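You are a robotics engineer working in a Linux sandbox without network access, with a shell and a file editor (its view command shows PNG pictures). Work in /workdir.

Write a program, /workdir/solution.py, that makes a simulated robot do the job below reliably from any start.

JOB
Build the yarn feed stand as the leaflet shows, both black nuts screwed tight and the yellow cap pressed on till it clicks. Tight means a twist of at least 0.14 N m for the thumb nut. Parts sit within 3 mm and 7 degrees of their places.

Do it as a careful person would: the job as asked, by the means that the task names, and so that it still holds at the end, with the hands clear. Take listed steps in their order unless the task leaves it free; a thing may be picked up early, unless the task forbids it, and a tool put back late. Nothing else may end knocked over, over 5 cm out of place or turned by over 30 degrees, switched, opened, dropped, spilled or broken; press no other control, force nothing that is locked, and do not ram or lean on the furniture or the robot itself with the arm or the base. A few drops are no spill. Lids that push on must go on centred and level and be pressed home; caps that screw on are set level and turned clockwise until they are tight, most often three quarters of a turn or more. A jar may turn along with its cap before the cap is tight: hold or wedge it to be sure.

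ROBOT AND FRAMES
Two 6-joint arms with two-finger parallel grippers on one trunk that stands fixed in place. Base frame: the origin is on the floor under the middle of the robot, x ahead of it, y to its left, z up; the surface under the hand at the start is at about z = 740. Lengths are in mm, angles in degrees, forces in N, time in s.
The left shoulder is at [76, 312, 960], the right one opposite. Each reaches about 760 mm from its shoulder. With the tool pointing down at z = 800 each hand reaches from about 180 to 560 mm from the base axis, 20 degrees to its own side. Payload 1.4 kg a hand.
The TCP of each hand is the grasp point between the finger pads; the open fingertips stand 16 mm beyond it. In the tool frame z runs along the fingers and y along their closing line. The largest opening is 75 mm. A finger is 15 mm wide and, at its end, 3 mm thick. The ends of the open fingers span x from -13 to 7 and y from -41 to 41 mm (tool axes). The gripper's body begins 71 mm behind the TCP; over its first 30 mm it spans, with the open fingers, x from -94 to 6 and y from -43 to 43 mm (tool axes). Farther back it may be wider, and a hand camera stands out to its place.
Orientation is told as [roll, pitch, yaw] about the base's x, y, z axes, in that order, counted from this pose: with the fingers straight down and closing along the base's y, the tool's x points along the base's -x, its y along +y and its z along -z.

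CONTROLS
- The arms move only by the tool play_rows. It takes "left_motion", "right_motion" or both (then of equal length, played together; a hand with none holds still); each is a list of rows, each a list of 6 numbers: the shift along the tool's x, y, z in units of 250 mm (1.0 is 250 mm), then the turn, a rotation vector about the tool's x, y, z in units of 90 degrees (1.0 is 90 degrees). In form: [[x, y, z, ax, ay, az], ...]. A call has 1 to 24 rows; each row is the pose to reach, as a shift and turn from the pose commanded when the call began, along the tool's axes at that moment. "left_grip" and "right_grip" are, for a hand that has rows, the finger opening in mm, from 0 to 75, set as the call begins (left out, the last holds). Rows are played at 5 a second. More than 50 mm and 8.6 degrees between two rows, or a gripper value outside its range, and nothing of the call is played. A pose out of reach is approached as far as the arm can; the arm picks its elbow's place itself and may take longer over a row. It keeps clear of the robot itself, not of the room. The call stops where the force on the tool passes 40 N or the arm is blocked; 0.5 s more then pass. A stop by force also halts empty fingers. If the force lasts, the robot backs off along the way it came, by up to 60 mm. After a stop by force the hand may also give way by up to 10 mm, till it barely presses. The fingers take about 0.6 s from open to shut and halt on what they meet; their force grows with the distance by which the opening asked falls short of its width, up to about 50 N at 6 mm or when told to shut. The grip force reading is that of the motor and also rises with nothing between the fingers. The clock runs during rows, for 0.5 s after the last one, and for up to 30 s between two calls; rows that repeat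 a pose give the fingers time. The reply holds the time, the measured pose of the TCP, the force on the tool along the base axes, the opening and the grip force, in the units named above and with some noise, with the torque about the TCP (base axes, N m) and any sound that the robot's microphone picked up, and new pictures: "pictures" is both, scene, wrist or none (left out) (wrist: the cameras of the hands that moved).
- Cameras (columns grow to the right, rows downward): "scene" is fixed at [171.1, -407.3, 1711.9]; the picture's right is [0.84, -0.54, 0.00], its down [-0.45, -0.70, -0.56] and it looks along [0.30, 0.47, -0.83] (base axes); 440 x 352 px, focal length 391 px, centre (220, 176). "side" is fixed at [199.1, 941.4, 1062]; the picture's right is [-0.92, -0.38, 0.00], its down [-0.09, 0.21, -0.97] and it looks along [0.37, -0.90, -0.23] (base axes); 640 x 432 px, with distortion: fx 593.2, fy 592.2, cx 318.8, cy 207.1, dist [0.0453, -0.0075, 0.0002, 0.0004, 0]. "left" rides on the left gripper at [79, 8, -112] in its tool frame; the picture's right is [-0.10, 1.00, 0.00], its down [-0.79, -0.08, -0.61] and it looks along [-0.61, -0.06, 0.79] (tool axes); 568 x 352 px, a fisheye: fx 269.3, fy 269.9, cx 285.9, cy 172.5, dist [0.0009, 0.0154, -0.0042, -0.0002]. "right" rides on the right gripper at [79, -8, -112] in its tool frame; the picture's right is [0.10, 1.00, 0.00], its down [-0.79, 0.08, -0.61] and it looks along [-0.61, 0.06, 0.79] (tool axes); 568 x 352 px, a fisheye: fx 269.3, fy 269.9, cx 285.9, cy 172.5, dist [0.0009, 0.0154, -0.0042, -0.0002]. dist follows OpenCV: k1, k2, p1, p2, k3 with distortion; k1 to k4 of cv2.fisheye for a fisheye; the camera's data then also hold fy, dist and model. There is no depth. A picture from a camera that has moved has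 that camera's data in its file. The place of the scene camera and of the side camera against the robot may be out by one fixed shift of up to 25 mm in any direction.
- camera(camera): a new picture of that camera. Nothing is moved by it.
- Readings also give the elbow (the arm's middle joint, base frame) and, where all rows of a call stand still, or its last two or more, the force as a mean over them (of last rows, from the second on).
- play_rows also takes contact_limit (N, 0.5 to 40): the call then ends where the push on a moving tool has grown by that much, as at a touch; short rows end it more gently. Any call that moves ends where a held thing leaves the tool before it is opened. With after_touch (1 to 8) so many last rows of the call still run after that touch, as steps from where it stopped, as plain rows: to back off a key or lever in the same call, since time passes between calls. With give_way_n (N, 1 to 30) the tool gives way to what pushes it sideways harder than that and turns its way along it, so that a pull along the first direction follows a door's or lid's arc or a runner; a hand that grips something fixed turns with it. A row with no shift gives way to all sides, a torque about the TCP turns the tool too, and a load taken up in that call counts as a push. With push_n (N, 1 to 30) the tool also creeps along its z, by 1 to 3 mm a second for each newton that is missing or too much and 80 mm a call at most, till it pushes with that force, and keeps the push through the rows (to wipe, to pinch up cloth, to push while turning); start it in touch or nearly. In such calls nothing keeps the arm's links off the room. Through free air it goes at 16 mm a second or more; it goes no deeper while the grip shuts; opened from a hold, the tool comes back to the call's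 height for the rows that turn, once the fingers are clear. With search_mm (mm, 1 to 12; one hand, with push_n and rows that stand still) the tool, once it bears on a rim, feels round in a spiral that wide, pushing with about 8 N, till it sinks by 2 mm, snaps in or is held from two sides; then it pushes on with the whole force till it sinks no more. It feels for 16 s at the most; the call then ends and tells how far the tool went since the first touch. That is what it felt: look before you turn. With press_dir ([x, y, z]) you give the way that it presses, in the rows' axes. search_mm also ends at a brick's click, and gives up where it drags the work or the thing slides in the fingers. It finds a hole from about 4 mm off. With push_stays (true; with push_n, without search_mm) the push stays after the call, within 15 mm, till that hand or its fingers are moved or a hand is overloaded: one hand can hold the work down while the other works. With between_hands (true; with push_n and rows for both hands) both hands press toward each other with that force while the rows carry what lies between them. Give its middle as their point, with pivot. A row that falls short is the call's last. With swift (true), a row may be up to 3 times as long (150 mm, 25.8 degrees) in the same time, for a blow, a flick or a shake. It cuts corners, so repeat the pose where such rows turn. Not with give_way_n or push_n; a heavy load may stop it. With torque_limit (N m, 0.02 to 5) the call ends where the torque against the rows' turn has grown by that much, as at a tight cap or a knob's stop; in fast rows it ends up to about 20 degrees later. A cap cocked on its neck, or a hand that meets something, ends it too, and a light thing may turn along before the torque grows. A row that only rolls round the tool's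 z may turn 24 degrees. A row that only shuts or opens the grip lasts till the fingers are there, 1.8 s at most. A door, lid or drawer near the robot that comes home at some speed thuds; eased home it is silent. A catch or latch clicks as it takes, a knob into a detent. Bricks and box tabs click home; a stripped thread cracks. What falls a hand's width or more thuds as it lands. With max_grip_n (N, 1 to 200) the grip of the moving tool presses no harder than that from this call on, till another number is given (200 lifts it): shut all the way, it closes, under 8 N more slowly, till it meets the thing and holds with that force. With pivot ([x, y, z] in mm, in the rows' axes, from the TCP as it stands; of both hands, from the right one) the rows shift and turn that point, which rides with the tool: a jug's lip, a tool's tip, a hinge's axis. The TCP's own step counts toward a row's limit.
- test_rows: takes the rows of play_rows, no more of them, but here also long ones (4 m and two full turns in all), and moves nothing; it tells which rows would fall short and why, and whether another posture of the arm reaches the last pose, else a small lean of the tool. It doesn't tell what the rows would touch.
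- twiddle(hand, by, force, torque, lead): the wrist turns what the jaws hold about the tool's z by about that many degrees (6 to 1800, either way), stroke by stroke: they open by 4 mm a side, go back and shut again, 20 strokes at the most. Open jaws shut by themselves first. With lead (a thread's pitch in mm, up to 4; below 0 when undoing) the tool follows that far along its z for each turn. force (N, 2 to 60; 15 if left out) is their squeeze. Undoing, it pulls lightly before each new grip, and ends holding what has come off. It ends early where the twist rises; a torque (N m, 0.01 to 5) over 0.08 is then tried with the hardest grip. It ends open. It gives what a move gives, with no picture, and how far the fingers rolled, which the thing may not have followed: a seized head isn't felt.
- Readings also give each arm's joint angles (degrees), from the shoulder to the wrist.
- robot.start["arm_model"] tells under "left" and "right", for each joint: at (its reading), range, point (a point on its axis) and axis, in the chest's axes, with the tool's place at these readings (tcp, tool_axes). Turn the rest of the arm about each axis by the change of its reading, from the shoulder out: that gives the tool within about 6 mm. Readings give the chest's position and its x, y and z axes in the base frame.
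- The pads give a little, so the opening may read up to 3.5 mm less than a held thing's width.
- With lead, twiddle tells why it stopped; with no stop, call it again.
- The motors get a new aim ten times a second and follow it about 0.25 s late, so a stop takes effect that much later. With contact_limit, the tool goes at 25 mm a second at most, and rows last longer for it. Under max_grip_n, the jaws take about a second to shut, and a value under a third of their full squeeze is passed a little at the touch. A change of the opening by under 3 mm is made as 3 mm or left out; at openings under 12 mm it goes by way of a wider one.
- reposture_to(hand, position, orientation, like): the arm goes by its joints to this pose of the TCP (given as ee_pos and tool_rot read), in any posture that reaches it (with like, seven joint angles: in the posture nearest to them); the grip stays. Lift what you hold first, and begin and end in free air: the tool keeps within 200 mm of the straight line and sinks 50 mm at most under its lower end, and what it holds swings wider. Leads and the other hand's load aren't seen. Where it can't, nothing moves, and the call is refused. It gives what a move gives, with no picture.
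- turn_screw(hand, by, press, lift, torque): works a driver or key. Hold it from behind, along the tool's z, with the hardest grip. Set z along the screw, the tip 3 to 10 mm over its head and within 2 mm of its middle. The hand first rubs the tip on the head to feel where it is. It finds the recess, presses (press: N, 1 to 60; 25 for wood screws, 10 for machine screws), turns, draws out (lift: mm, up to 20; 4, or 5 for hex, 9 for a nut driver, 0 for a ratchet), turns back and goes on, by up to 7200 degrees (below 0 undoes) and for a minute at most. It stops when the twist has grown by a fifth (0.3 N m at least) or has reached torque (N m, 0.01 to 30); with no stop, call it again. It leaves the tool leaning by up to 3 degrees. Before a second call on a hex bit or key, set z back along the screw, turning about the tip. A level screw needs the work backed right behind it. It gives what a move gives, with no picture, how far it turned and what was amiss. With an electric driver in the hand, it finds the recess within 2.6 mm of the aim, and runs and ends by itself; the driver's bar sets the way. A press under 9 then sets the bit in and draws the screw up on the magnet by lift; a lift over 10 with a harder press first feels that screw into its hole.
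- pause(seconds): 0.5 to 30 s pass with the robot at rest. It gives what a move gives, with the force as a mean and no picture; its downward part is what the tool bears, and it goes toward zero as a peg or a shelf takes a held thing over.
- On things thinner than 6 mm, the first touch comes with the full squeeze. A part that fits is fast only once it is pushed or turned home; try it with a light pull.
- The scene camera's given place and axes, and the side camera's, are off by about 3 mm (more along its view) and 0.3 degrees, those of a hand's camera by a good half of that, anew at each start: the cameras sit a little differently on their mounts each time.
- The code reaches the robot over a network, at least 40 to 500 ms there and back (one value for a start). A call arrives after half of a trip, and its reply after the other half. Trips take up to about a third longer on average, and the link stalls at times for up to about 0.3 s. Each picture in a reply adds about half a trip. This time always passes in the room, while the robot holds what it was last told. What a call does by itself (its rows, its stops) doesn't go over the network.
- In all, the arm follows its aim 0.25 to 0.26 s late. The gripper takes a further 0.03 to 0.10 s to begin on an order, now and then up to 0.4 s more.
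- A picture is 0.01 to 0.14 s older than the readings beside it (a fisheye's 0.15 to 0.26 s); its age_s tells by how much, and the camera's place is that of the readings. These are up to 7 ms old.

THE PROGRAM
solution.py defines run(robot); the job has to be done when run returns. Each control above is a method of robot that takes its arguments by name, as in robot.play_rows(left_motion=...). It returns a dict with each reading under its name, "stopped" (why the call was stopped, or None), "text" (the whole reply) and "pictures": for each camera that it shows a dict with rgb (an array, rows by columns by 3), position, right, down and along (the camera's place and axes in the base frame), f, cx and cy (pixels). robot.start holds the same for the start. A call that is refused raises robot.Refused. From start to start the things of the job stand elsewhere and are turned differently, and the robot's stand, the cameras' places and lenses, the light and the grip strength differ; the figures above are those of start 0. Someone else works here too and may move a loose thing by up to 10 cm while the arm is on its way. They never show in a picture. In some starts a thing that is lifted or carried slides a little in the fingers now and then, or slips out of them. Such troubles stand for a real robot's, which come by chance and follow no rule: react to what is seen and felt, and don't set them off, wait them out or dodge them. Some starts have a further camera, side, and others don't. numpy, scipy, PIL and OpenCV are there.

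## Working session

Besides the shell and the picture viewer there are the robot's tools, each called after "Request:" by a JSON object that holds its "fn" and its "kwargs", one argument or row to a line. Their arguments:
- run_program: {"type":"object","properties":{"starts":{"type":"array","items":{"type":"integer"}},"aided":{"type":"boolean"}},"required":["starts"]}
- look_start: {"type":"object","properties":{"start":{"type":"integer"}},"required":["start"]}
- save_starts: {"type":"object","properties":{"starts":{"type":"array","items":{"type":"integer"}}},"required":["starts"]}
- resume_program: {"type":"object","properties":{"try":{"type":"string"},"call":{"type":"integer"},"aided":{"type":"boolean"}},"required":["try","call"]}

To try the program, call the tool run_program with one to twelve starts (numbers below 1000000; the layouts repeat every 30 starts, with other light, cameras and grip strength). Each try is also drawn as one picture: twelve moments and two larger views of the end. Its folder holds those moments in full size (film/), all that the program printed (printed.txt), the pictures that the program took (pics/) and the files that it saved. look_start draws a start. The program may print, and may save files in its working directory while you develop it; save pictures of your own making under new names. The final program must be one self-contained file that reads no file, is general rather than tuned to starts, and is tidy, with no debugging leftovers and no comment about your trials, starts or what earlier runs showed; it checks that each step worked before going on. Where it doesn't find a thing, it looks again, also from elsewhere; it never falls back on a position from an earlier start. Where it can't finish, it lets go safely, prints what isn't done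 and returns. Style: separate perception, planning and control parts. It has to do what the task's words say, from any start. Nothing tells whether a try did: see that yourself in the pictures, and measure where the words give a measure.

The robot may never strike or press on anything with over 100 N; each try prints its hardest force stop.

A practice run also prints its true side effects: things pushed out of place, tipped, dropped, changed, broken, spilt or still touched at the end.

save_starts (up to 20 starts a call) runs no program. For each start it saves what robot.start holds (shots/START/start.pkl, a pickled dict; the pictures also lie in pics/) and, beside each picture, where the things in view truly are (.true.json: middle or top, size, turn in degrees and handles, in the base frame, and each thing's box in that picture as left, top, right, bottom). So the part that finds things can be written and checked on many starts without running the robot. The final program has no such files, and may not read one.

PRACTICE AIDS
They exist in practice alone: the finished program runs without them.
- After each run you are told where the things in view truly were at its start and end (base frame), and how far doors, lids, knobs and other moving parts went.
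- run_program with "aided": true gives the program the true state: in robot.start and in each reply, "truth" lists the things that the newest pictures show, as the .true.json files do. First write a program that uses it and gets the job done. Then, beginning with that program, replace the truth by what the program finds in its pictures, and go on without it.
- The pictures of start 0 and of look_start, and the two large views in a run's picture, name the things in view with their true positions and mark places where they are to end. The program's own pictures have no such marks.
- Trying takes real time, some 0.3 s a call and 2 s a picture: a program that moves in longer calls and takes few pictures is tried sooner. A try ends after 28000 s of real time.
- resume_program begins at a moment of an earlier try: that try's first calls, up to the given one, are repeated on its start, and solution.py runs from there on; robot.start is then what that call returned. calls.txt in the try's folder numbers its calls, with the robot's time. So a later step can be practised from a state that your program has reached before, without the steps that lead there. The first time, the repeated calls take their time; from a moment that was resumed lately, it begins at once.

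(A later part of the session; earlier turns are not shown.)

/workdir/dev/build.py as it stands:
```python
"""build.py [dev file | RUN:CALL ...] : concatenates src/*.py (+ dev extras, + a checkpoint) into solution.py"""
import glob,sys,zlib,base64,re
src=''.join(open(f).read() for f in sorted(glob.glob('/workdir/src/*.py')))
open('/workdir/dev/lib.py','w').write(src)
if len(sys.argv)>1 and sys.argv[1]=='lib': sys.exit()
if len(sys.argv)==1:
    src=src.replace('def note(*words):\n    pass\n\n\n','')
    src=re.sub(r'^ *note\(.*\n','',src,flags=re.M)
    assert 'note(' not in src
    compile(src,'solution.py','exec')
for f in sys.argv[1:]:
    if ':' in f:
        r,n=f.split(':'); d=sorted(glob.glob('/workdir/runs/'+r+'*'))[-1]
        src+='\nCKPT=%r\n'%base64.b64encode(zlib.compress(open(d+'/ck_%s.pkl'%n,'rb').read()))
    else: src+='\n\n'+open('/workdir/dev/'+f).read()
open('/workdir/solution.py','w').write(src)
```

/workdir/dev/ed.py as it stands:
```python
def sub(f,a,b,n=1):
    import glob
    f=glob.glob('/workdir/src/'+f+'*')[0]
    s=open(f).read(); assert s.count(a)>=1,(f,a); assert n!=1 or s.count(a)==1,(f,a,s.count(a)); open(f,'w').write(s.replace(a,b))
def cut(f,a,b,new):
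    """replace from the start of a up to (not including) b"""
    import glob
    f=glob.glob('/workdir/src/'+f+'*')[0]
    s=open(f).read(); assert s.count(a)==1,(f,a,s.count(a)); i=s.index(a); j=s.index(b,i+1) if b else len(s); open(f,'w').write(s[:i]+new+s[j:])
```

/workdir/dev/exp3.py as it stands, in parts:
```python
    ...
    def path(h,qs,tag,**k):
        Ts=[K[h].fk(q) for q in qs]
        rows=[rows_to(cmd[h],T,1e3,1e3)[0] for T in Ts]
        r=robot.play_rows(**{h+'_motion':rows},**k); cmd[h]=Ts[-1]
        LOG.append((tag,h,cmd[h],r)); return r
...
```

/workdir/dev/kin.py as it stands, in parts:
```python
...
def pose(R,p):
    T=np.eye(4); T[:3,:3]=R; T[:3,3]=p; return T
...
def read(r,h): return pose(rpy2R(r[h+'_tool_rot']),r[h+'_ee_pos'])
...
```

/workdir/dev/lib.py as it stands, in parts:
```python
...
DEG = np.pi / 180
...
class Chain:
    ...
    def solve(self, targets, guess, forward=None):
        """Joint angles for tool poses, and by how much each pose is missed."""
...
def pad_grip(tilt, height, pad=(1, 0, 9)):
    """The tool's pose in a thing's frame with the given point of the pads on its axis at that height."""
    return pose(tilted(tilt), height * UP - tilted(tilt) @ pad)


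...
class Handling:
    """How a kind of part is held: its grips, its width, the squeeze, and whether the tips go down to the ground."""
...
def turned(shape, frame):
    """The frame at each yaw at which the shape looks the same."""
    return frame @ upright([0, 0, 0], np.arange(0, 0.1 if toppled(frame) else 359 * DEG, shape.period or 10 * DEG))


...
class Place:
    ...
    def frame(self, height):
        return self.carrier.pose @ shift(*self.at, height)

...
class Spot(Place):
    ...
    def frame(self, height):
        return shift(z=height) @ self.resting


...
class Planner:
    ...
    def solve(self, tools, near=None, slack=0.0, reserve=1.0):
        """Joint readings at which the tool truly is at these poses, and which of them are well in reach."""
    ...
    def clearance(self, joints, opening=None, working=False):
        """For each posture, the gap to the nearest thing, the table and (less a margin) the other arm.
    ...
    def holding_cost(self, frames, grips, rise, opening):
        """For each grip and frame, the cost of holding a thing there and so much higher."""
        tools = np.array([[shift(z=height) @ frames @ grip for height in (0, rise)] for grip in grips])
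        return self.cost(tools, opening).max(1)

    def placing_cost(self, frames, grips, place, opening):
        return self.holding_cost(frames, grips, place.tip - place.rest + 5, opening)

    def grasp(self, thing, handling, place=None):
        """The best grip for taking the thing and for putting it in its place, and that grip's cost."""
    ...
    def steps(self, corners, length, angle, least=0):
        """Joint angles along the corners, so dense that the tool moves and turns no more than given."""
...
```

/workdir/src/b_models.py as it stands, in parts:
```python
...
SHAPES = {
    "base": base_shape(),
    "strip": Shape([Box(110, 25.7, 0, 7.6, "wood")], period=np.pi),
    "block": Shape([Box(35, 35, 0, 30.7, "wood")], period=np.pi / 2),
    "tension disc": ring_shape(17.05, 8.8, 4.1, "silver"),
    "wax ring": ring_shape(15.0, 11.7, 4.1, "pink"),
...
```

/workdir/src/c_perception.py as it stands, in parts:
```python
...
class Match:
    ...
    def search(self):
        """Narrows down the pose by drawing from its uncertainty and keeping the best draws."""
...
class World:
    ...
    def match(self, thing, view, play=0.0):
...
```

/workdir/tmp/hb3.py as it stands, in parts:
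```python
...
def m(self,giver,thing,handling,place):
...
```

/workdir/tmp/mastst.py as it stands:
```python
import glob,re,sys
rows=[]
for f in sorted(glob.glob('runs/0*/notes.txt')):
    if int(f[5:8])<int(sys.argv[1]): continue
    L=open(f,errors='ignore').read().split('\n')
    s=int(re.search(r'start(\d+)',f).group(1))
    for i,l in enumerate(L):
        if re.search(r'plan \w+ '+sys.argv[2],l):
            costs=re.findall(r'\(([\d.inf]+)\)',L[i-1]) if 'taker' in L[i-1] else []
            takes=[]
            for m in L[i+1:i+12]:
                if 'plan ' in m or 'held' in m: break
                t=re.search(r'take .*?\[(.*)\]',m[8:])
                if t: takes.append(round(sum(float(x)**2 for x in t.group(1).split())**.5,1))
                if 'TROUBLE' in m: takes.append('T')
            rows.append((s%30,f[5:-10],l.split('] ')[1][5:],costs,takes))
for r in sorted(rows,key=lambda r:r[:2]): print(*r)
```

```bash
cd /workdir; cat src/b_models.py; python3 dev/build.py lib; cat > tmp/ck.py <<'E'
import os,sys,glob,pickle
os.environ['OMP_NUM_THREADS']=os.environ['OPENBLAS_NUM_THREADS']='1'
sys.path.insert(0,'/workdir/dev')
import lib
from lib import *
np.set_printoptions(precision=1,suppress=True,linewidth=200)
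class _Un(pickle.Unpickler):
    def persistent_load(s,p): return getattr(lib,p[1]) if p[0]=='c' else None if p[0]=='r' else SHAPES[p[1]]
def load(run,n):
    d=sorted(glob.glob('/workdir/runs/'+run+'*'))[-1]
    if isinstance(n,str):
        n=[int(l[1:].split()[0]) for l in open(d+'/notes.txt',errors='ignore') if 'checkpoint '+n in l][0]
    return _Un(open(d+'/ck_%d.pkl'%n,'rb')).load()[1]
E
cat > tmp/m1.py <<'E'
from ck import *
j=load('036_start1044',535); w=j.world; m=j.mast; place=j.steps[0][2]
print(m.pose)
for side in ('right','left'):
  P=j.arms[side].plan
  for h in (110,128,140,150):
    grips=np.array([pad_grip(t*DEG,h,(-6,0,-4)) for t in range(30,91,5)])
    here=turned(m.shape,m.pose)
    tk=P.holding_cost(here,grips,30,60)
    pl=P.placing_cost(turned(m.shape,place.frame(place.rest)),grips,place,60).min(1)
    print(side,h,'take',tk.min(1),'\n      place',pl)
    k=np.argmax(here[:,0,0])
    q,r=P.solve(here[k]@grips); print('   gaps',P.clearance(q,60,True),'\n   q2',q[:,2]/DEG,'\n   q3',q[:,3]/DEG,r*1)
E
cd tmp; python3 m1.py
```

```text
# ======================================================================================
# Models: each shape stands on z = 0 of its own frame
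# ======================================================================================

# Ranges of hue (degrees), saturation, and brightness against the table's.
COLOURS = {
    "table": ((120, 175), (0.1, 0.5), (0.35, 9)),
    "plate": ((-180, 360), (-1, 0.15), (0.5, 9)),
    "silver": ((-180, 360), (-1, 0.17), (0.6, 9)),
    "black": ((-180, 360), (-1, 0.5), (-1, 0.6)),
    "wood": ((26, 45), (0.23, 0.6), (0.25, 9)),
    "brass": ((30, 53), (0.47, 2), (0.2, 9)),
    "yellow": ((44, 75), (0.58, 2), (0.25, 9)),
    "orange": ((12, 29), (0.55, 2), (0.25, 9)),
    "red": ((-12, 10), (0.58, 2), (0.12, 9)),
    "pink": ((-25, 10), (0.2, 0.55), (0.3, 9)),
    "blue": ((213, 240), (0.5, 2), (0.12, 9)),
    "slate": ((182, 213), (0.19, 0.55), (0.25, 9)),
}


class Shape:
    """Solids and drawn edges of a kind of thing.

    `period` is the yaw after which it looks the same, and `topple` the angle at which it can lie on its side.
    """

    def __init__(self, solids, marks=(), period=0.0, topple=None):
        self.solids, self.marks, self.period = solids, list(marks), period
        self.colour = solids[0].colour
        self.corners = np.vstack([solid.corners for solid in solids])
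        low, high = self.corners.min(0), self.corners.max(0)
        self.centre, self.size = (low + high) / 2, np.linalg.norm(high - low) / 2
        self.height, self.radius = high[2], high[1]
        self.lengthwise = 1.0 * (high - low > 8 * np.median(high - low))  # the axis of a long shape, else zeros
        body, margin = solids[0], np.clip(self.size / 2, 8, 20) * np.array([1, 1, 0])
        cloud = RANDOM.uniform(body.corners.min(0) - margin, body.corners.max(0) + margin, (6000, 3))
        self.inside, self.around = cloud[body.distance(cloud) < -1][:120], cloud[body.distance(cloud) > 2][:120]
        self.postures = [np.eye(4)]
        if topple:
            lying = twist([0, 0, 0, 0, topple, 0]) @ shift(*-self.centre)
            self.postures.append(shift(z=-self.ground(lying)) @ lying)

    def ground(self, frame):
        return apply(frame, self.corners)[:, 2].min()

    def yaw_period(self, frame):
        return 2 * np.pi if toppled(frame) else self.period

    def sliding(self, frame, length, angle):
        """Covariance, in the shape's own axes, of a slide and a turn on the table."""
        lying, carry = toppled(frame), adjoint(pose(frame[:3, :3].T, self.centre))
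        turns = (2 * DEG * lying, 2 * DEG * lying, angle * bool(self.yaw_period(frame)))
        return carry @ spread((length, length, 0.2 + lying), turns) @ carry.T

    def leaning(self):
        """Covariance of the pose where one side has come to lie on something."""
        return spread((0, 0, 4), np.r_[np.minimum(8 / self.corners.max(0)[1::-1], 14 * DEG), 0])

    def rests_flat(self, frame):
        return any(abs(lean_of(frame) - lean_of(posture)) < 3 * DEG for posture in self.postures)

    def edges(self, eye):
        return np.vstack([solid.edges(eye) for solid in self.solids] + self.marks)


def ring_shape(radius, height, bore, colour):
    return Shape([Drum(radius, 0, height, colour)], [circle(0, 0, height, bore)], topple=90 * DEG)


def cone_shape(colour):
    return Shape([Drum(27, 3.8, 80.8, colour, top_radius=18.9), Drum(11.05, 82.8, 89.7, "wood")],
                 [circle(0, 0, 89.7, 4.7)], topple=96 * DEG)


# Places on the base; its x runs to the right along the long side, its y to the rear.
POSTS = {"left": (-45.0, -39.7), "right": (45.0, -39.7)}
SPINDLES = {"left": (-90.1, 35.3), "right": (90.1, 35.3)}
SOCKET = (0.0, 35.3)
PLATE_TOP, COLLAR_TOP, SHAFT_TOP, POST_TOP, SPINDLE_TOP, SOCKET_TOP = 12.7, 25.3, 61.6, 70.5, 78.5, 43.3
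MAST_SHOULDER, TENON_TOP, PIN_TOP, MAST_IN_BLOCK = 159.1, 172.2, 182.7, 6.0
THREAD_PITCH = 1.0


def base_shape():
    solids = [Box(130, 74.4, 0, PLATE_TOP, "plate"), Box(16, 16, PLATE_TOP, SOCKET_TOP, "plate", SOCKET)]
    for at in POSTS.values():
        solids += [Drum(10.6, PLATE_TOP, COLLAR_TOP, at=at), Drum(3.9, COLLAR_TOP, SHAFT_TOP, at=at),
                   Drum(2.8, SHAFT_TOP, POST_TOP - 1, at=at)]
    solids += [Drum(3.9, PLATE_TOP, SPINDLE_TOP - 1, at=at) for at in SPINDLES.values()]
    marks = [rectangle(*SOCKET, SOCKET_TOP, 9.05, 9.05), rectangle(100.3, -53.4, PLATE_TOP, 24.8, 4.9)]
    return Shape(solids, marks, 2 * np.pi)


SHAPES = {
    "base": base_shape(),
    "strip": Shape([Box(110, 25.7, 0, 7.6, "wood")], period=np.pi),
    "block": Shape([Box(35, 35, 0, 30.7, "wood")], period=np.pi / 2),
    "tension disc": ring_shape(17.05, 8.8, 4.1, "silver"),
    "wax ring": ring_shape(15.0, 11.7, 4.1, "pink"),
    "brass weight": ring_shape(12.9, 9.7, 4.1, "brass"),
    "thumb nut": ring_shape(12.7, 11.5, 2.9, "black"),
    "cone seat": ring_shape(26.8, 9.9, 4.0, "orange"),
    "red cone": cone_shape("red"),
    "blue cone": cone_shape("blue"),
    "mast": Shape([Box(9, 9, 0, MAST_SHOULDER), Box(4.8, 4.8, MAST_SHOULDER, TENON_TOP),
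                   Drum(2.7, TENON_TOP, PIN_TOP)], period=np.pi / 2),
    "guide bar": Shape([Box(105, 11.9, 0, 12.9, "slate")],
                       [rectangle(0, 0, 12.9, 5.35, 5.35)]
                       + [circle(x, 0, 12.9, r) for x in (-89.8, 89.8) for r in (6.5, 2.4)], np.pi),
    "cap": Shape([Drum(10.9, 0, 12.3, "yellow"), Drum(10.9, 12.3, 16.6, "yellow", top_radius=7)], topple=90 * DEG),
}
FIXTURES = ("base", "strip", "block")
WEIGHTS = {"mast": 1.3, "guide bar": 0.85, "red cone": 0.65, "blue cone": 0.65}  # the other parts are light
KIT = {"base": 1, "strip": 2, "block": 1, "red cone": 1, "blue cone": 1, "cone seat": 2, "guide bar": 1,
       "cap": 1, "wax ring": 2, "tension disc": 2, "thumb nut": 2, "brass weight": 2, "mast": 1}

# The gripper in tool axes. A finger's sections are (z, far x, near x, thickness).
FINGER_SECTIONS = np.array([(16, -3, 7, 3), (9, -7, 9.5, 3.5), (-19, -28, 10, 7), (-54, -52, 10, 23),
                            (-71, -64, 9, 25)], float)
FINGERS = [Solid([(x, side * y, z) for z, far, near, thick in sections
                  for x in (far - 1, near + 1) for y in (-0.8, thick + 1)])
           for side in (-1, 1) for sections in (FINGER_SECTIONS[:3], FINGER_SECTIONS[2:])]
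FINGERTIP = (7.0, 0.0, 16.0)
PALM = Box(52, 46, -200, -63, at=(-43, 0))
LIMB = Box(38, 38, -30, 270)

TRUNK = Box(150, 480, TABLE_Z, 1030)  # in the base frame


def gripper_balls():
    """Balls (x, y, z, radius, jaw) that fill the gripper; jaw is -1 or 1 on a finger, else 0."""
    balls = []
    for z in (14, 9, 3, -4, -12, -22, -34, -47, -60):
        far, near, thick = (np.interp(-z, -FINGER_SECTIONS[:, 0], FINGER_SECTIONS[:, k]) for k in (1, 2, 3))
        radius = max(2, thick / 2)
        for x, jaw in product(np.linspace(far + radius, near - radius, 3 if z > 0 else 5), (-1, 1)):
            balls.append((x, jaw * radius, z, radius, jaw))
    balls += [(x, y, -85, 20, 0) for x in (-75, -43, -11) for y in (-32, 0, 32)]
    balls += [(-44.6, 0, z, 44, 0) for z in (-125, -165)]
    balls += [(81, 0, -115, 24, 0), (50, 0, -125, 18, 0), (20, 0, -130, 18, 0)]
    return np.array(balls)


GRIPPER_BALLS = gripper_balls()
[[  1.   -0.1   0.  680.4]
 [  0.1   1.    0.  -58.7]
 [ -0.   -0.    1.  746.2]
 [  0.    0.    0.    1. ]]
right 110 take [inf inf inf inf inf inf inf inf inf inf inf inf inf] 
      place [inf inf 1.  0.5 0.6 0.7 0.8 0.9 0.9 1.  1.1 1.1 inf]
   gaps [  0.7  -3.   -6.  -17.2  -3.8  -4.3  -6.1  -8.   -9.6 -11.4 -13.3 -12.9 -12.1] 
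   q2 [ 4.8  4.8  4.8  2.  38.  51.9 61.2 68.2 73.6 77.7 80.5 82.2 82.7] 
   q3 [ 67.1  62.2  57.2  54.1  28.9  15.5   4.   -6.7 -16.9 -26.7 -36.2 -45.2 -53.8] [0 0 0 0 1 1 1 1 1 1 1 1 1]
right 128 take [ inf  inf  inf  inf 21.2  inf  inf  inf  inf  inf  inf  inf  inf] 
      place [inf inf 4.4 0.6 0.6 0.7 0.8 0.9 0.9 1.  1.1 1.1 1.1]
   gaps [ 12.1  10.8   9.7   4.3   1.3   0.2  -4.4  -6.3  -7.9  -9.7 -11.6 -11.2 -10.5] 
   q2 [ 4.8  4.8  4.8  4.8 34.4 49.9 59.9 67.4 73.2 77.6 80.8 82.7 83.6] 
   q3 [ 68.7  64.   58.9  53.7  32.8  18.5   6.8  -4.1 -14.4 -24.3 -33.9 -43.1 -51.9] [0 0 0 0 1 1 1 1 1 1 1 1 1]
right 140 take [inf inf inf inf inf 0.6 inf inf inf inf inf inf inf] 
      place [ inf  inf 13.3  0.7  0.6  0.7  0.8  0.9  0.9  1.   1.1  1.1  1.1]
   gaps [ 20.6  20.6  11.7  13.3   7.8  10.6  -0.2  -5.1  -6.8  -8.5 -10.4 -10.   -9.3] 
   q2 [ 4.8  4.8  4.8  4.8 31.  48.3 58.9 66.7 72.7 77.4 80.8 83.  84.1] 
   q3 [ 69.8  65.1  60.1  54.9  35.8  20.7   8.7  -2.2 -12.6 -22.7 -32.3 -41.6 -50.5] [0 0 0 0 1 1 1 1 1 1 1 1 1]
right 150 take [inf inf inf inf inf 0.8 0.3 inf inf inf inf inf inf] 
      place [inf inf inf 0.8 0.6 0.7 0.8 0.9 0.9 1.  1.1 1.1 1.1]
   gaps [28.  28.  11.1 16.2 16.8 18.4  8.4 -2.4 -5.8 -7.6 -9.5 -9.1 -8.4] 
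   q2 [ 4.8  4.8  4.8  4.8 27.2 46.8 57.8 65.9 72.2 77.1 80.6 83.1 84.3] 
   q3 [ 70.6  66.   61.1  55.9  38.9  22.7  10.5  -0.6 -11.1 -21.2 -31.  -40.3 -49.3] [0 0 0 0 1 1 1 1 1 1 1 1 1]
left 110 take [inf inf inf inf inf inf inf inf inf inf inf inf inf] 
      place [0.3 0.4 0.4 0.5 0.6 0.7 0.7 0.8 0.9 1.  1.  1.1 inf]
   gaps [ -5.    5.1  16.5  16.8  10.6   0.8  -8.9 -10.9  -9.6 -11.4 -13.3 -12.9 -12.1] 
   q2 [ 4.8  4.8  4.8  4.8  4.8  6.6 13.2 22.1 19.2 35.8 42.5 45.8 46.6] 
   q3 [ 61.4  57.3  52.7  47.7  42.4  35.7  24.7  14.8   8.9  -7.8 -19.9 -30.6 -40.3] [0 0 0 0 0 0 0 0 0 1 1 1 1]
left 128 take [inf inf inf inf inf inf inf inf inf inf inf inf inf] 
      place [0.3 0.4 0.4 0.5 0.6 0.7 0.7 0.8 0.9 1.  1.  1.1 1.6]
   gaps [  0.6  10.6  21.9  27.6  14.4   4.   -5.6  -9.5  -8.1  -9.7 -11.6 -11.2 -10.5] 
   q2 [ 4.8  4.8  4.8  4.8  4.8  5.  11.5 22.1 13.7 35.3 42.8 46.8 48.2] 
   q3 [ 62.9  58.8  54.3  49.4  44.1  38.3  28.4  16.7  13.6  -5.5 -18.  -29.  -39. ] [0 0 0 0 0 0 0 0 0 1 1 1 1]
left 140 take [inf inf inf inf inf inf inf inf inf inf inf inf inf] 
      place [0.3 0.4 0.4 0.5 0.6 0.7 0.7 0.8 0.9 1.  1.  1.1 1.3]
   gaps [  2.9  12.3  25.9  32.7  19.3   6.9  -4.   -8.7  -7.6  -8.5 -10.4 -10.   -9.3] 
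   q2 [ 4.8  4.8  4.8  4.8  4.8  4.8 10.4 22.1 10.3 34.6 42.7 47.1 48.9] 
   q3 [ 63.8  59.8  55.3  50.5  45.2  39.5  30.3  18.   16.6  -3.8 -16.5 -27.8 -38. ] [0 0 0 0 0 0 0 0 0 1 1 1 1]
left 150 take [inf inf inf inf inf inf inf inf inf inf inf inf inf] 
      place [0.4 0.4 0.4 0.5 0.6 0.6 0.7 0.8 0.9 1.  1.  1.1 1.1]
   gaps [ 4.4 14.9 28.7 34.1 20.7  8.1  3.  -6.6 -7.6 -7.6 -9.5 -9.1 -8.4] 
   q2 [ 4.8  4.8  4.8  4.8  4.8  4.8  9.5 22.1  6.1 33.7 42.4 47.2 49.3] 
   q3 [ 64.5  60.6  56.2  51.4  46.1  40.5  31.9  19.   19.6  -2.2 -15.3 -26.7 -37.1] [0 0 0 0 0 0 0 0 0 1 1 1 1]
```

```bash
cd /workdir/tmp; cat > m2.py <<'E'
from ck import *
runs=sorted(glob.glob('/workdir/runs/03[146]_start10*'),key=lambda d:int(d[-4:])%30)
for d in runs:
    try: j=load(os.path.basename(d),'mast')
    except Exception as e: print(d,type(e),e); continue
    m=j.mast; place=j.steps[0][2]; P=j.arms['right'].plan; out=[]
    if not m.known: continue
    for h in (128,144):
        H=Handling([pad_grip(t*DEG,h,(-6,0,-4)) for t in range(30,91,5)],18,60,opening=60)
        g,c=P.grasp(m,H,place); q=P.solve(m.pose@g)[0]
        out.append('h%d cost %4.1f tilt %2.0f gap %4.1f q2 %3.0f q4 %3.0f q5 %3.0f'%(h,c,np.arccos(-g[2,2])/DEG,P.clearance(q[None],60,True)[0],q[2]/DEG,q[4]/DEG,q[5]/DEG))
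    print(int(d[-4:])%30,d[-4:],' | '.join(out))
E
python3 m2.py; cd ..; for k in 'red.cone' 'blue.cone' 'cone.seat' 'guide' 'cap' 'thumb' 'brass' 'wax' 'tension'; do echo == $k; python3 tmp/mastst.py 31 $k | python3 -c "
import sys,re
for l in sys.stdin:
    c=re.findall(r\"'([\d.inf]+)'\",l)
    if c and min(map(float,c))>5 or \"'T'\" in l: print(l.strip())
"; done
```

```text
0 1020 h128 cost  3.4 tilt 75 gap 21.0 q2  51 q4 129 q5  12 | h144 cost  3.5 tilt 75 gap 21.0 q2  51 q4 129 q5  12
0 1050 h128 cost  3.4 tilt 75 gap 21.0 q2  52 q4 129 q5  12 | h144 cost  3.5 tilt 75 gap 21.0 q2  51 q4 129 q5  12
1 1051 h128 cost  4.1 tilt 70 gap 21.0 q2  47 q4 136 q5  23 | h144 cost  4.2 tilt 75 gap 21.0 q2  53 q4 138 q5  18
2 1052 h128 cost  1.3 tilt 45 gap 20.2 q2  63 q4 107 q5  22 | h144 cost  1.3 tilt 45 gap 21.0 q2  61 q4 107 q5  22
3 1053 h128 cost  1.9 tilt 55 gap 21.0 q2  59 q4 114 q5  17 | h144 cost  1.9 tilt 55 gap 21.0 q2  57 q4 114 q5  17
4 1054 h128 cost  1.4 tilt 50 gap 21.0 q2  54 q4  79 q5 -14 | h144 cost  1.5 tilt 50 gap 21.0 q2  52 q4  79 q5 -14
5 1055 h128 cost  1.2 tilt 45 gap 17.6 q2  53 q4  83 q5 -10 | h144 cost  1.3 tilt 50 gap 21.0 q2  62 q4  83 q5  -9
6 1026 h128 cost  2.2 tilt 70 gap 10.6 q2  53 q4 108 q5   9 | h144 cost  2.3 tilt 70 gap 12.3 q2  53 q4 108 q5   9
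8 1028 h128 cost  4.3 tilt 80 gap 21.0 q2  50 q4  41 q5 -12 | h144 cost  4.3 tilt 80 gap 21.0 q2  50 q4  41 q5 -12
9 1029 h128 cost  2.0 tilt 60 gap 21.0 q2  59 q4  81 q5  -8 | h144 cost  2.0 tilt 60 gap 21.0 q2  57 q4  81 q5  -8
12 1032 h128 cost  3.7 tilt 70 gap 15.4 q2  48 q4 129 q5  21 | h144 cost  3.8 tilt 75 gap 19.9 q2  54 q4 130 q5  17
13 1033 h128 cost  1.1 tilt 45 gap 18.0 q2  53 q4  89 q5   1 | h144 cost  1.2 tilt 50 gap 21.0 q2  62 q4  89 q5   1
14 1034 h128 cost  1.5 tilt 50 gap 21.0 q2  58 q4 109 q5  12 | h144 cost  1.6 tilt 50 gap 21.0 q2  56 q4 109 q5  12
15 1035 h128 cost  1.8 tilt 55 gap 14.5 q2  55 q4 105 q5  13 | h144 cost  1.9 tilt 55 gap 21.0 q2  53 q4 105 q5  13
16 1036 h128 cost  4.2 tilt 65 gap 21.0 q2  50 q4  37 q5 -37 | h144 cost  3.5 tilt 55 gap  4.7 q2  47 q4 126 q5  32
17 1037 h128 cost  1.6 tilt 40 gap 17.5 q2  80 q4 113 q5  30 | h144 cost  1.7 tilt 45 gap 21.0 q2  85 q4 116 q5  29
18 1038 h128 cost  2.9 tilt 65 gap 21.0 q2  51 q4  51 q5 -23 | h144 cost  3.0 tilt 65 gap 21.0 q2  50 q4  51 q5 -23
19 1039 h128 cost  3.6 tilt 65 gap 20.2 q2  47 q4  45 q5 -32 | h144 cost  3.6 tilt 70 gap 21.0 q2  54 q4  42 q5 -28
20 1040 h128 cost  3.9 tilt 80 gap 21.0 q2  47 q4 126 q5   5 | h144 cost  3.9 tilt 80 gap 21.0 q2  46 q4 126 q5   5
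21 1041 h128 cost  4.4 tilt 80 gap 21.0 q2  47 q4 134 q5  10 | h144 cost  4.5 tilt 80 gap 21.0 q2  47 q4 134 q5  10
22 1042 h128 cost  1.7 tilt 55 gap 21.0 q2  54 q4 111 q5  18 | h144 cost  1.8 tilt 55 gap 21.0 q2  52 q4 111 q5  18
23 1043 h128 cost  2.1 tilt 70 gap 21.0 q2  53 q4  99 q5   3 | h144 cost  2.2 tilt 70 gap 21.0 q2  52 q4  99 q5   3
24 1044 h128 cost 22.3 tilt 50 gap  1.3 q2  34 q4 107 q5  13 | h144 cost  2.0 tilt 55 gap 14.1 q2  48 q4 108 q5  12
25 1045 h128 cost  2.3 tilt 75 gap 21.0 q2  53 q4 104 q5   3 | h144 cost  2.4 tilt 75 gap 21.0 q2  53 q4 104 q5   3
26 1046 h128 cost  1.8 tilt 55 gap 21.0 q2  61 q4 106 q5  11 | h144 cost  1.8 tilt 55 gap 21.0 q2  59 q4 106 q5  11
27 1047 h128 cost  2.4 tilt 50 gap  9.4 q2  47 q4 120 q5  29 | h144 cost  2.2 tilt 55 gap 12.1 q2  55 q4 123 q5  27
28 1048 h128 cost  1.7 tilt 60 gap 21.0 q2  59 q4 105 q5  14 | h144 cost  1.7 tilt 60 gap 21.0 q2  57 q4 105 q5  14
29 1049 h128 cost  1.4 tilt 50 gap 20.8 q2  53 q4  78 q5 -11 | h144 cost  1.5 tilt 55 gap 21.0 q2  61 q4  77 q5 -10
== red.cone
2 036_start1052 right red cone 76 ['inf', 'inf', '5.3', 'inf'] [5.5, 3.8, 1.6]
6 031_start1026 right red cone 65 ['2.7', 'inf'] [11.2, 'T', 'T']
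== blue.cone
== cone.seat
16 031_start316 right cone seat 25 ['0.1'] ['T']
17 031_start317 right cone seat 20 ['0.1'] ['T']
17 034_start1037 left cone seat 35 ['0.6'] [29.1, 20.6, 19.6, 20.2, 'T']
20 034_start1040 left cone seat 15 ['0.1'] ['T']
28 036_start1048 left cone seat 15 ['0.1'] ['T']
== guide
3 032_start333 left guide bar 4 ['3.6', '4.4'] [9.0, 9.0, 9.3, 9.3, 'T']
3 032_start333 left guide bar 12 ['3.7', '4.5'] [9.6, 9.7, 9.8, 9.8, 'T']
3 032_start333 left guide bar 12 ['3.7', '4.7'] [10.5, 10.7, 10.4, 10.4, 'T']
3 032_start333 left guide bar 12 ['3.7', '4.6'] [10.6, 10.4, 10.7, 10.4, 'T']
3 032_start333 left guide bar 12 ['3.7', '4.6'] [10.1, 10.1, 10.0, 10.3, 'T']
3 032_start333 left guide bar 4 ['3.6', '4.5'] [10.0, 9.3, 9.3, 9.6, 'T']
3 032_start333 left guide bar 12 ['3.7', '4.6'] [10.2, 9.8, 9.9, 9.8, 'T']
3 032_start333 left guide bar 12 ['3.7', '4.6'] [9.2, 8.3, 8.4, 8.0, 'T']
3 032_start333 left guide bar 12 ['3.7', '4.6'] [9.4, 9.5, 9.4, 9.5, 'T']
3 032_start333 left guide bar 12 ['3.7', '4.6'] [10.2, 9.9, 9.6, 9.7, 'T', 'T']
4 036_start1054 left guide bar 4 ['0.6'] [0.5, 'T']
6 031_start1026 left guide bar 4 ['0.5'] ['T']
== cap
== thumb
== brass
== wax
== tension
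```

```bash
cd /workdir; python3 - <<'E'
import sys
sys.path.insert(0,"dev")
from ed import sub, cut
sub('d','''        return Handling([pad_grip(tilt * DEG, 128, (-6, 0, -4)) for tilt in range(30, 91, 5)], 18, 60, opening=60)
''','''        grips = [pad_grip(tilt * DEG, height, (-6, 0, -4)) for tilt, height in product(range(30, 91, 5), (128, 144))]
        return Handling(grips, 18, 60, opening=60)
''')
E
python3 - <<'E'
import glob,re
for f in sorted(glob.glob('/workdir/runs/0*/notes.txt')):
    L=open(f,errors='ignore').read().split('\n')
    for i,l in enumerate(L):
        if 'STOPPED' in l and 'left the tool' in l:
            n,t=map(int,re.match(r'\[(\d+) (\d+)',l).groups())
            prev=[m for m in L[:i] if ' shut ' in m]
            plan=[m for m in L[:i] if ' plan ' in m]
            if not prev or not plan: continue
            n0,t0=map(int,re.match(r'\[(\d+) (\d+)',prev[-1]).groups())
            print(f[14:-10],n,plan[-1].split('plan ')[1],'+%d calls +%d s'%(n-n0,t-t0),'|',L[i-1][:60].split('] ',1)[1][:28],'|',[m.split('] ',1)[1][:34] for m in L[i+1:i+9] if re.search('HEARD|FOUND',m)],'DONE' if any('DONE' in m for m in L) else 'FAIL')
E
```

```text
018_start30 470 left thumb nut 0.2 20 +453 calls +818 s |   nut at 62.05 0.0 | [] FAIL
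018_start30 980 right thumb nut 0.19 20 +491 calls +904 s |   nut at 61.26 0.0 | [] FAIL
018_start31 303 right thumb nut 0.2 20 +124 calls +325 s |   nut at 61.37 0.0 | [] FAIL
018_start32 426 right thumb nut 0.21 20 +236 calls +493 s |   back [-1.65  2.12  0.39] | [] FAIL
018_start33 166 left thumb nut 0.13 10 +149 calls +389 s |   back [0.74 0.88 0.86] | [] FAIL
018_start34 192 left thumb nut 0.21 20 +175 calls +383 s |   turned 0.03 [ 9.61 -9.68   | [] FAIL
018_start35 141 left thumb nut 0.12 5 +124 calls +368 s |   back [2.01 0.79 1.52] | [] FAIL
018_start36 205 right thumb nut 0.21 20 +29 calls +73 s |   nut at 67.41 9.07571211037 | [] FAIL
018_start37 306 right thumb nut 0.14 10 +142 calls +323 s |   nut at 60.88 0.0 | [] FAIL
018_start38 615 right thumb nut 0.17 15 +476 calls +922 s |   back [-0.7   0.4  -2.29] | [] FAIL
018_start39 187 left thumb nut 0.21 20 +163 calls +355 s |   back [-1.03  2.87  0.19] | [] FAIL
018_start39 360 right thumb nut 0.2 20 +152 calls +360 s |   back [-0.16 -3.01 -5.42] | [] FAIL
018_start40 269 left thumb nut 0.22 20 +250 calls +486 s |   nut at 62.26 0.0 | [] FAIL
018_start41 189 left thumb nut 0.18 20 +172 calls +392 s |   back [ 1.58 -1.24 -1.56] | [] DONE
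018_start41 689 right thumb nut 0.21 20 +481 calls +897 s |   back [ 1.07 -1.61 -4.66] | [] DONE
021_start49 401 left cone seat 0.06 15 +4 calls +9 s |   shut True 52.1 [ 3.24  0.0 | ['FOUND cone seat [550. 232. 740.]', 'FOUND cone seat [501. 266. 740.]'] DONE
022_start64 127 right brass weight 10 +1 calls +2 s |   shut True 24.6 [ 2.61  0.2 | ['FOUND brass weight [ 375. -322.  7'] DONE
022_start65 423 right cone seat 20 +9 calls +27 s |    land [ 0.7  -0.47] 7.2 7. | ['FOUND cone seat [447. -92. 753.]'] DONE
022_start65 441 right cone seat 20 +27 calls +63 s | TROUBLE the right arm did no | ['FOUND cone seat [447. -92. 753.]'] DONE
023_start68 416 right red cone 45 +2 calls +4 s |   shut True 42.8 [40.37  0.1 | [] FAIL
023_start71 114 left brass weight 5 +3 calls +8 s |   shut True 24.7 [ 0.76 -0.0 | ['FOUND brass weight [496. 250. 740.'] DONE
023_start85 107 left brass weight 5 +3 calls +7 s |   shut True 24.8 [ 1.22 -0.0 | ['FOUND brass weight [481. 400. 740.'] DONE
023_start93 103 left brass weight 10 +2 calls +5 s |   shut True 24.6 [ 3.52 -0.1 | ['FOUND brass weight [416. 325. 740.'] DONE
025_start186 485 left blue cone 40 +3 calls +6 s |   lifted [-1.47  0.17 17.75] | ['FOUND blue cone [667. 224. 740.]'] DONE
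025_start201 520 left guide bar 12 +2 calls +4 s |   shut True 23.7 [17.26  0.4 | ['FOUND guide bar [585. 393. 740.]'] DONE
026_start212 84 right red cone 76 +28 calls +74 s | take red cone [ 2.31 -0.77 - | ['HEARD thud'] DONE
027_start225 309 right cap 80 +41 calls +114 s | take cap [-4.11 -0.8  -7.61] | [] DONE
027_start225 310 right cap 80 +42 calls +115 s | STOPPED stopped in row 2 (ri | [] DONE
027_start227 251 right guide bar 4 +2 calls +4 s |   shut True 23.3 [19.6   0.1 | ['FOUND guide bar [ 349. -399.  740.'] DONE
029_start264 521 right red cone 50 +3 calls +6 s |   lifted [-1.28  0.34 17.91] | ['HEARD thud', 'FOUND red cone [ 664. -201.  740.]'] DONE
029_start268 477 left blue cone 40 +1 calls +2 s |   shut True 42.9 [39.98  0.0 | ['FOUND blue cone [640. 203. 740.]'] DONE
029_start280 605 right cap 45 +3 calls +6 s |   lifted [-2.28 -0.33 18.1 ] | ['HEARD thud', 'FOUND cap [ 449. -102.  751.]'] DONE
031_start313 460 right red cone 45 +3 calls +7 s |   lifted [-1.13  0.35 18.28] | ['HEARD thud', 'FOUND red cone [ 729. -288.  740.]'] DONE
031_start318 444 right red cone 50 +3 calls +6 s |   lifted [ 1.72 -0.36 20.76] | ['HEARD thud', 'FOUND red cone [ 680. -219.  740.]'] DONE
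031_start319 493 left blue cone 40 +2 calls +5 s |   lifted [-1.38  0.31 17.55] | ['FOUND blue cone [661. 172. 740.]'] DONE
031_start320 146 right brass weight 10 +1 calls +2 s |   shut True 24.6 [ 3.62 -0.0 | ['FOUND brass weight [ 461. -321.  7'] DONE
032_start333 100 left guide bar 4 +4 calls +14 s | held guide bar True True [36 | ['HEARD thud', 'FOUND guide bar [420.  29. 740.]'] FAIL
033_start333 121 left guide bar 4 +1 calls +2 s |   shut True 23.5 [19.37 -0.4 | ['FOUND guide bar [350. 102. 740.]'] DONE
034_start1041 124 left brass weight 5 +1 calls +3 s |   shut True 24.7 [ 1.64  0.1 | ['FOUND brass weight [325. 365. 748.'] DONE
034_start1043 520 left blue cone 50 +1 calls +3 s |   shut True 42.5 [48.33  0.4 | ['FOUND blue cone [616. 285. 740.]'] DONE
036_start1050 491 right red cone 50 +4 calls +6 s |   lifted [ 0.34  0.27 21.1 ] | ['HEARD thud', 'FOUND red cone [ 745. -228.  740.]'] DONE
036_start1051 469 left blue cone 40 +3 calls +6 s |   lifted [ 1.28 -0.75 22.09] | ['FOUND blue cone [617.  88. 740.]'] DONE
036_start1052 126 left brass weight 5 +3 calls +5 s |   lifted [-0.81 -0.21 18.66] | ['FOUND brass weight [503. 403. 740.'] DONE
```

```bash
cd /workdir; awk 'length>120' src/*.py | grep -v "note("; python3 dev/build.py lib && (timeout 550 python3 dev/mock.py -s 12,13,14 $(seq 0 14) & timeout 550 python3 dev/mock.py -s 12,13,14 $(seq 15 29); wait); python3 dev/build.py; wc -l solution.py; grep -n "note\b\|note(\|open(\|pickle\|truth" solution.py; python3 -m pyflakes solution.py 2>&1 | head; sed -n 1,40p solution.py
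```

```text
5 sim 163 cpu 11 [] ['pass_on 2(67,8)']
2359 solution.py
python3.13: No module named pyflakes
"""Builds the yarn feed stand with two arms and their hand cameras.

Geometry    rigid motions, convex solids, the arm's joint chain
Models      the shapes and colours of the parts and of the gripper
Perception  fits the shapes to pictures; one filter holds the parts' places and the arms' errors
Planning    grasps, viewpoints and routes that are within reach and keep clear of things
Control     moves of the soft joints, with their friction allowed for
Job         the leaflet's steps, each checked before the next

Lengths are in mm, angles in radians, forces in N.
"""
from contextlib import contextmanager, suppress
from itertools import pairwise, product

import cv2
import numpy as np
from scipy.optimize import lsq_linear
from scipy.spatial import ConvexHull
from scipy.spatial.distance import cdist
from scipy.spatial.transform import Rotation

DEG = np.pi / 180
UP = np.array([0.0, 0.0, 1.0])
TABLE_Z = 740.0
LEAFLET_X = 660.0  # the leaflet stands beyond this line
TOOL_DOWN = np.diag([-1.0, 1.0, -1.0])
RANDOM = np.random.default_rng(0)


# ======================================================================================
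# Geometry
# ======================================================================================

def skew(v):
    return np.cross(np.eye(3), np.asarray(v, float)[..., None, :])


def rotation(vector):
    """Rotation matrices of rotation vectors."""
    angle = np.linalg.norm(vector, axis=-1)[..., None, None] + 1e-12
```

```bash
cd /workdir; cp solution.py tmp/solution_037.py; cp -r src tmp/src_037; md5sum solution.py
```

```text
921e30ee5f5584dc91a7dc490b297de3  solution.py
```

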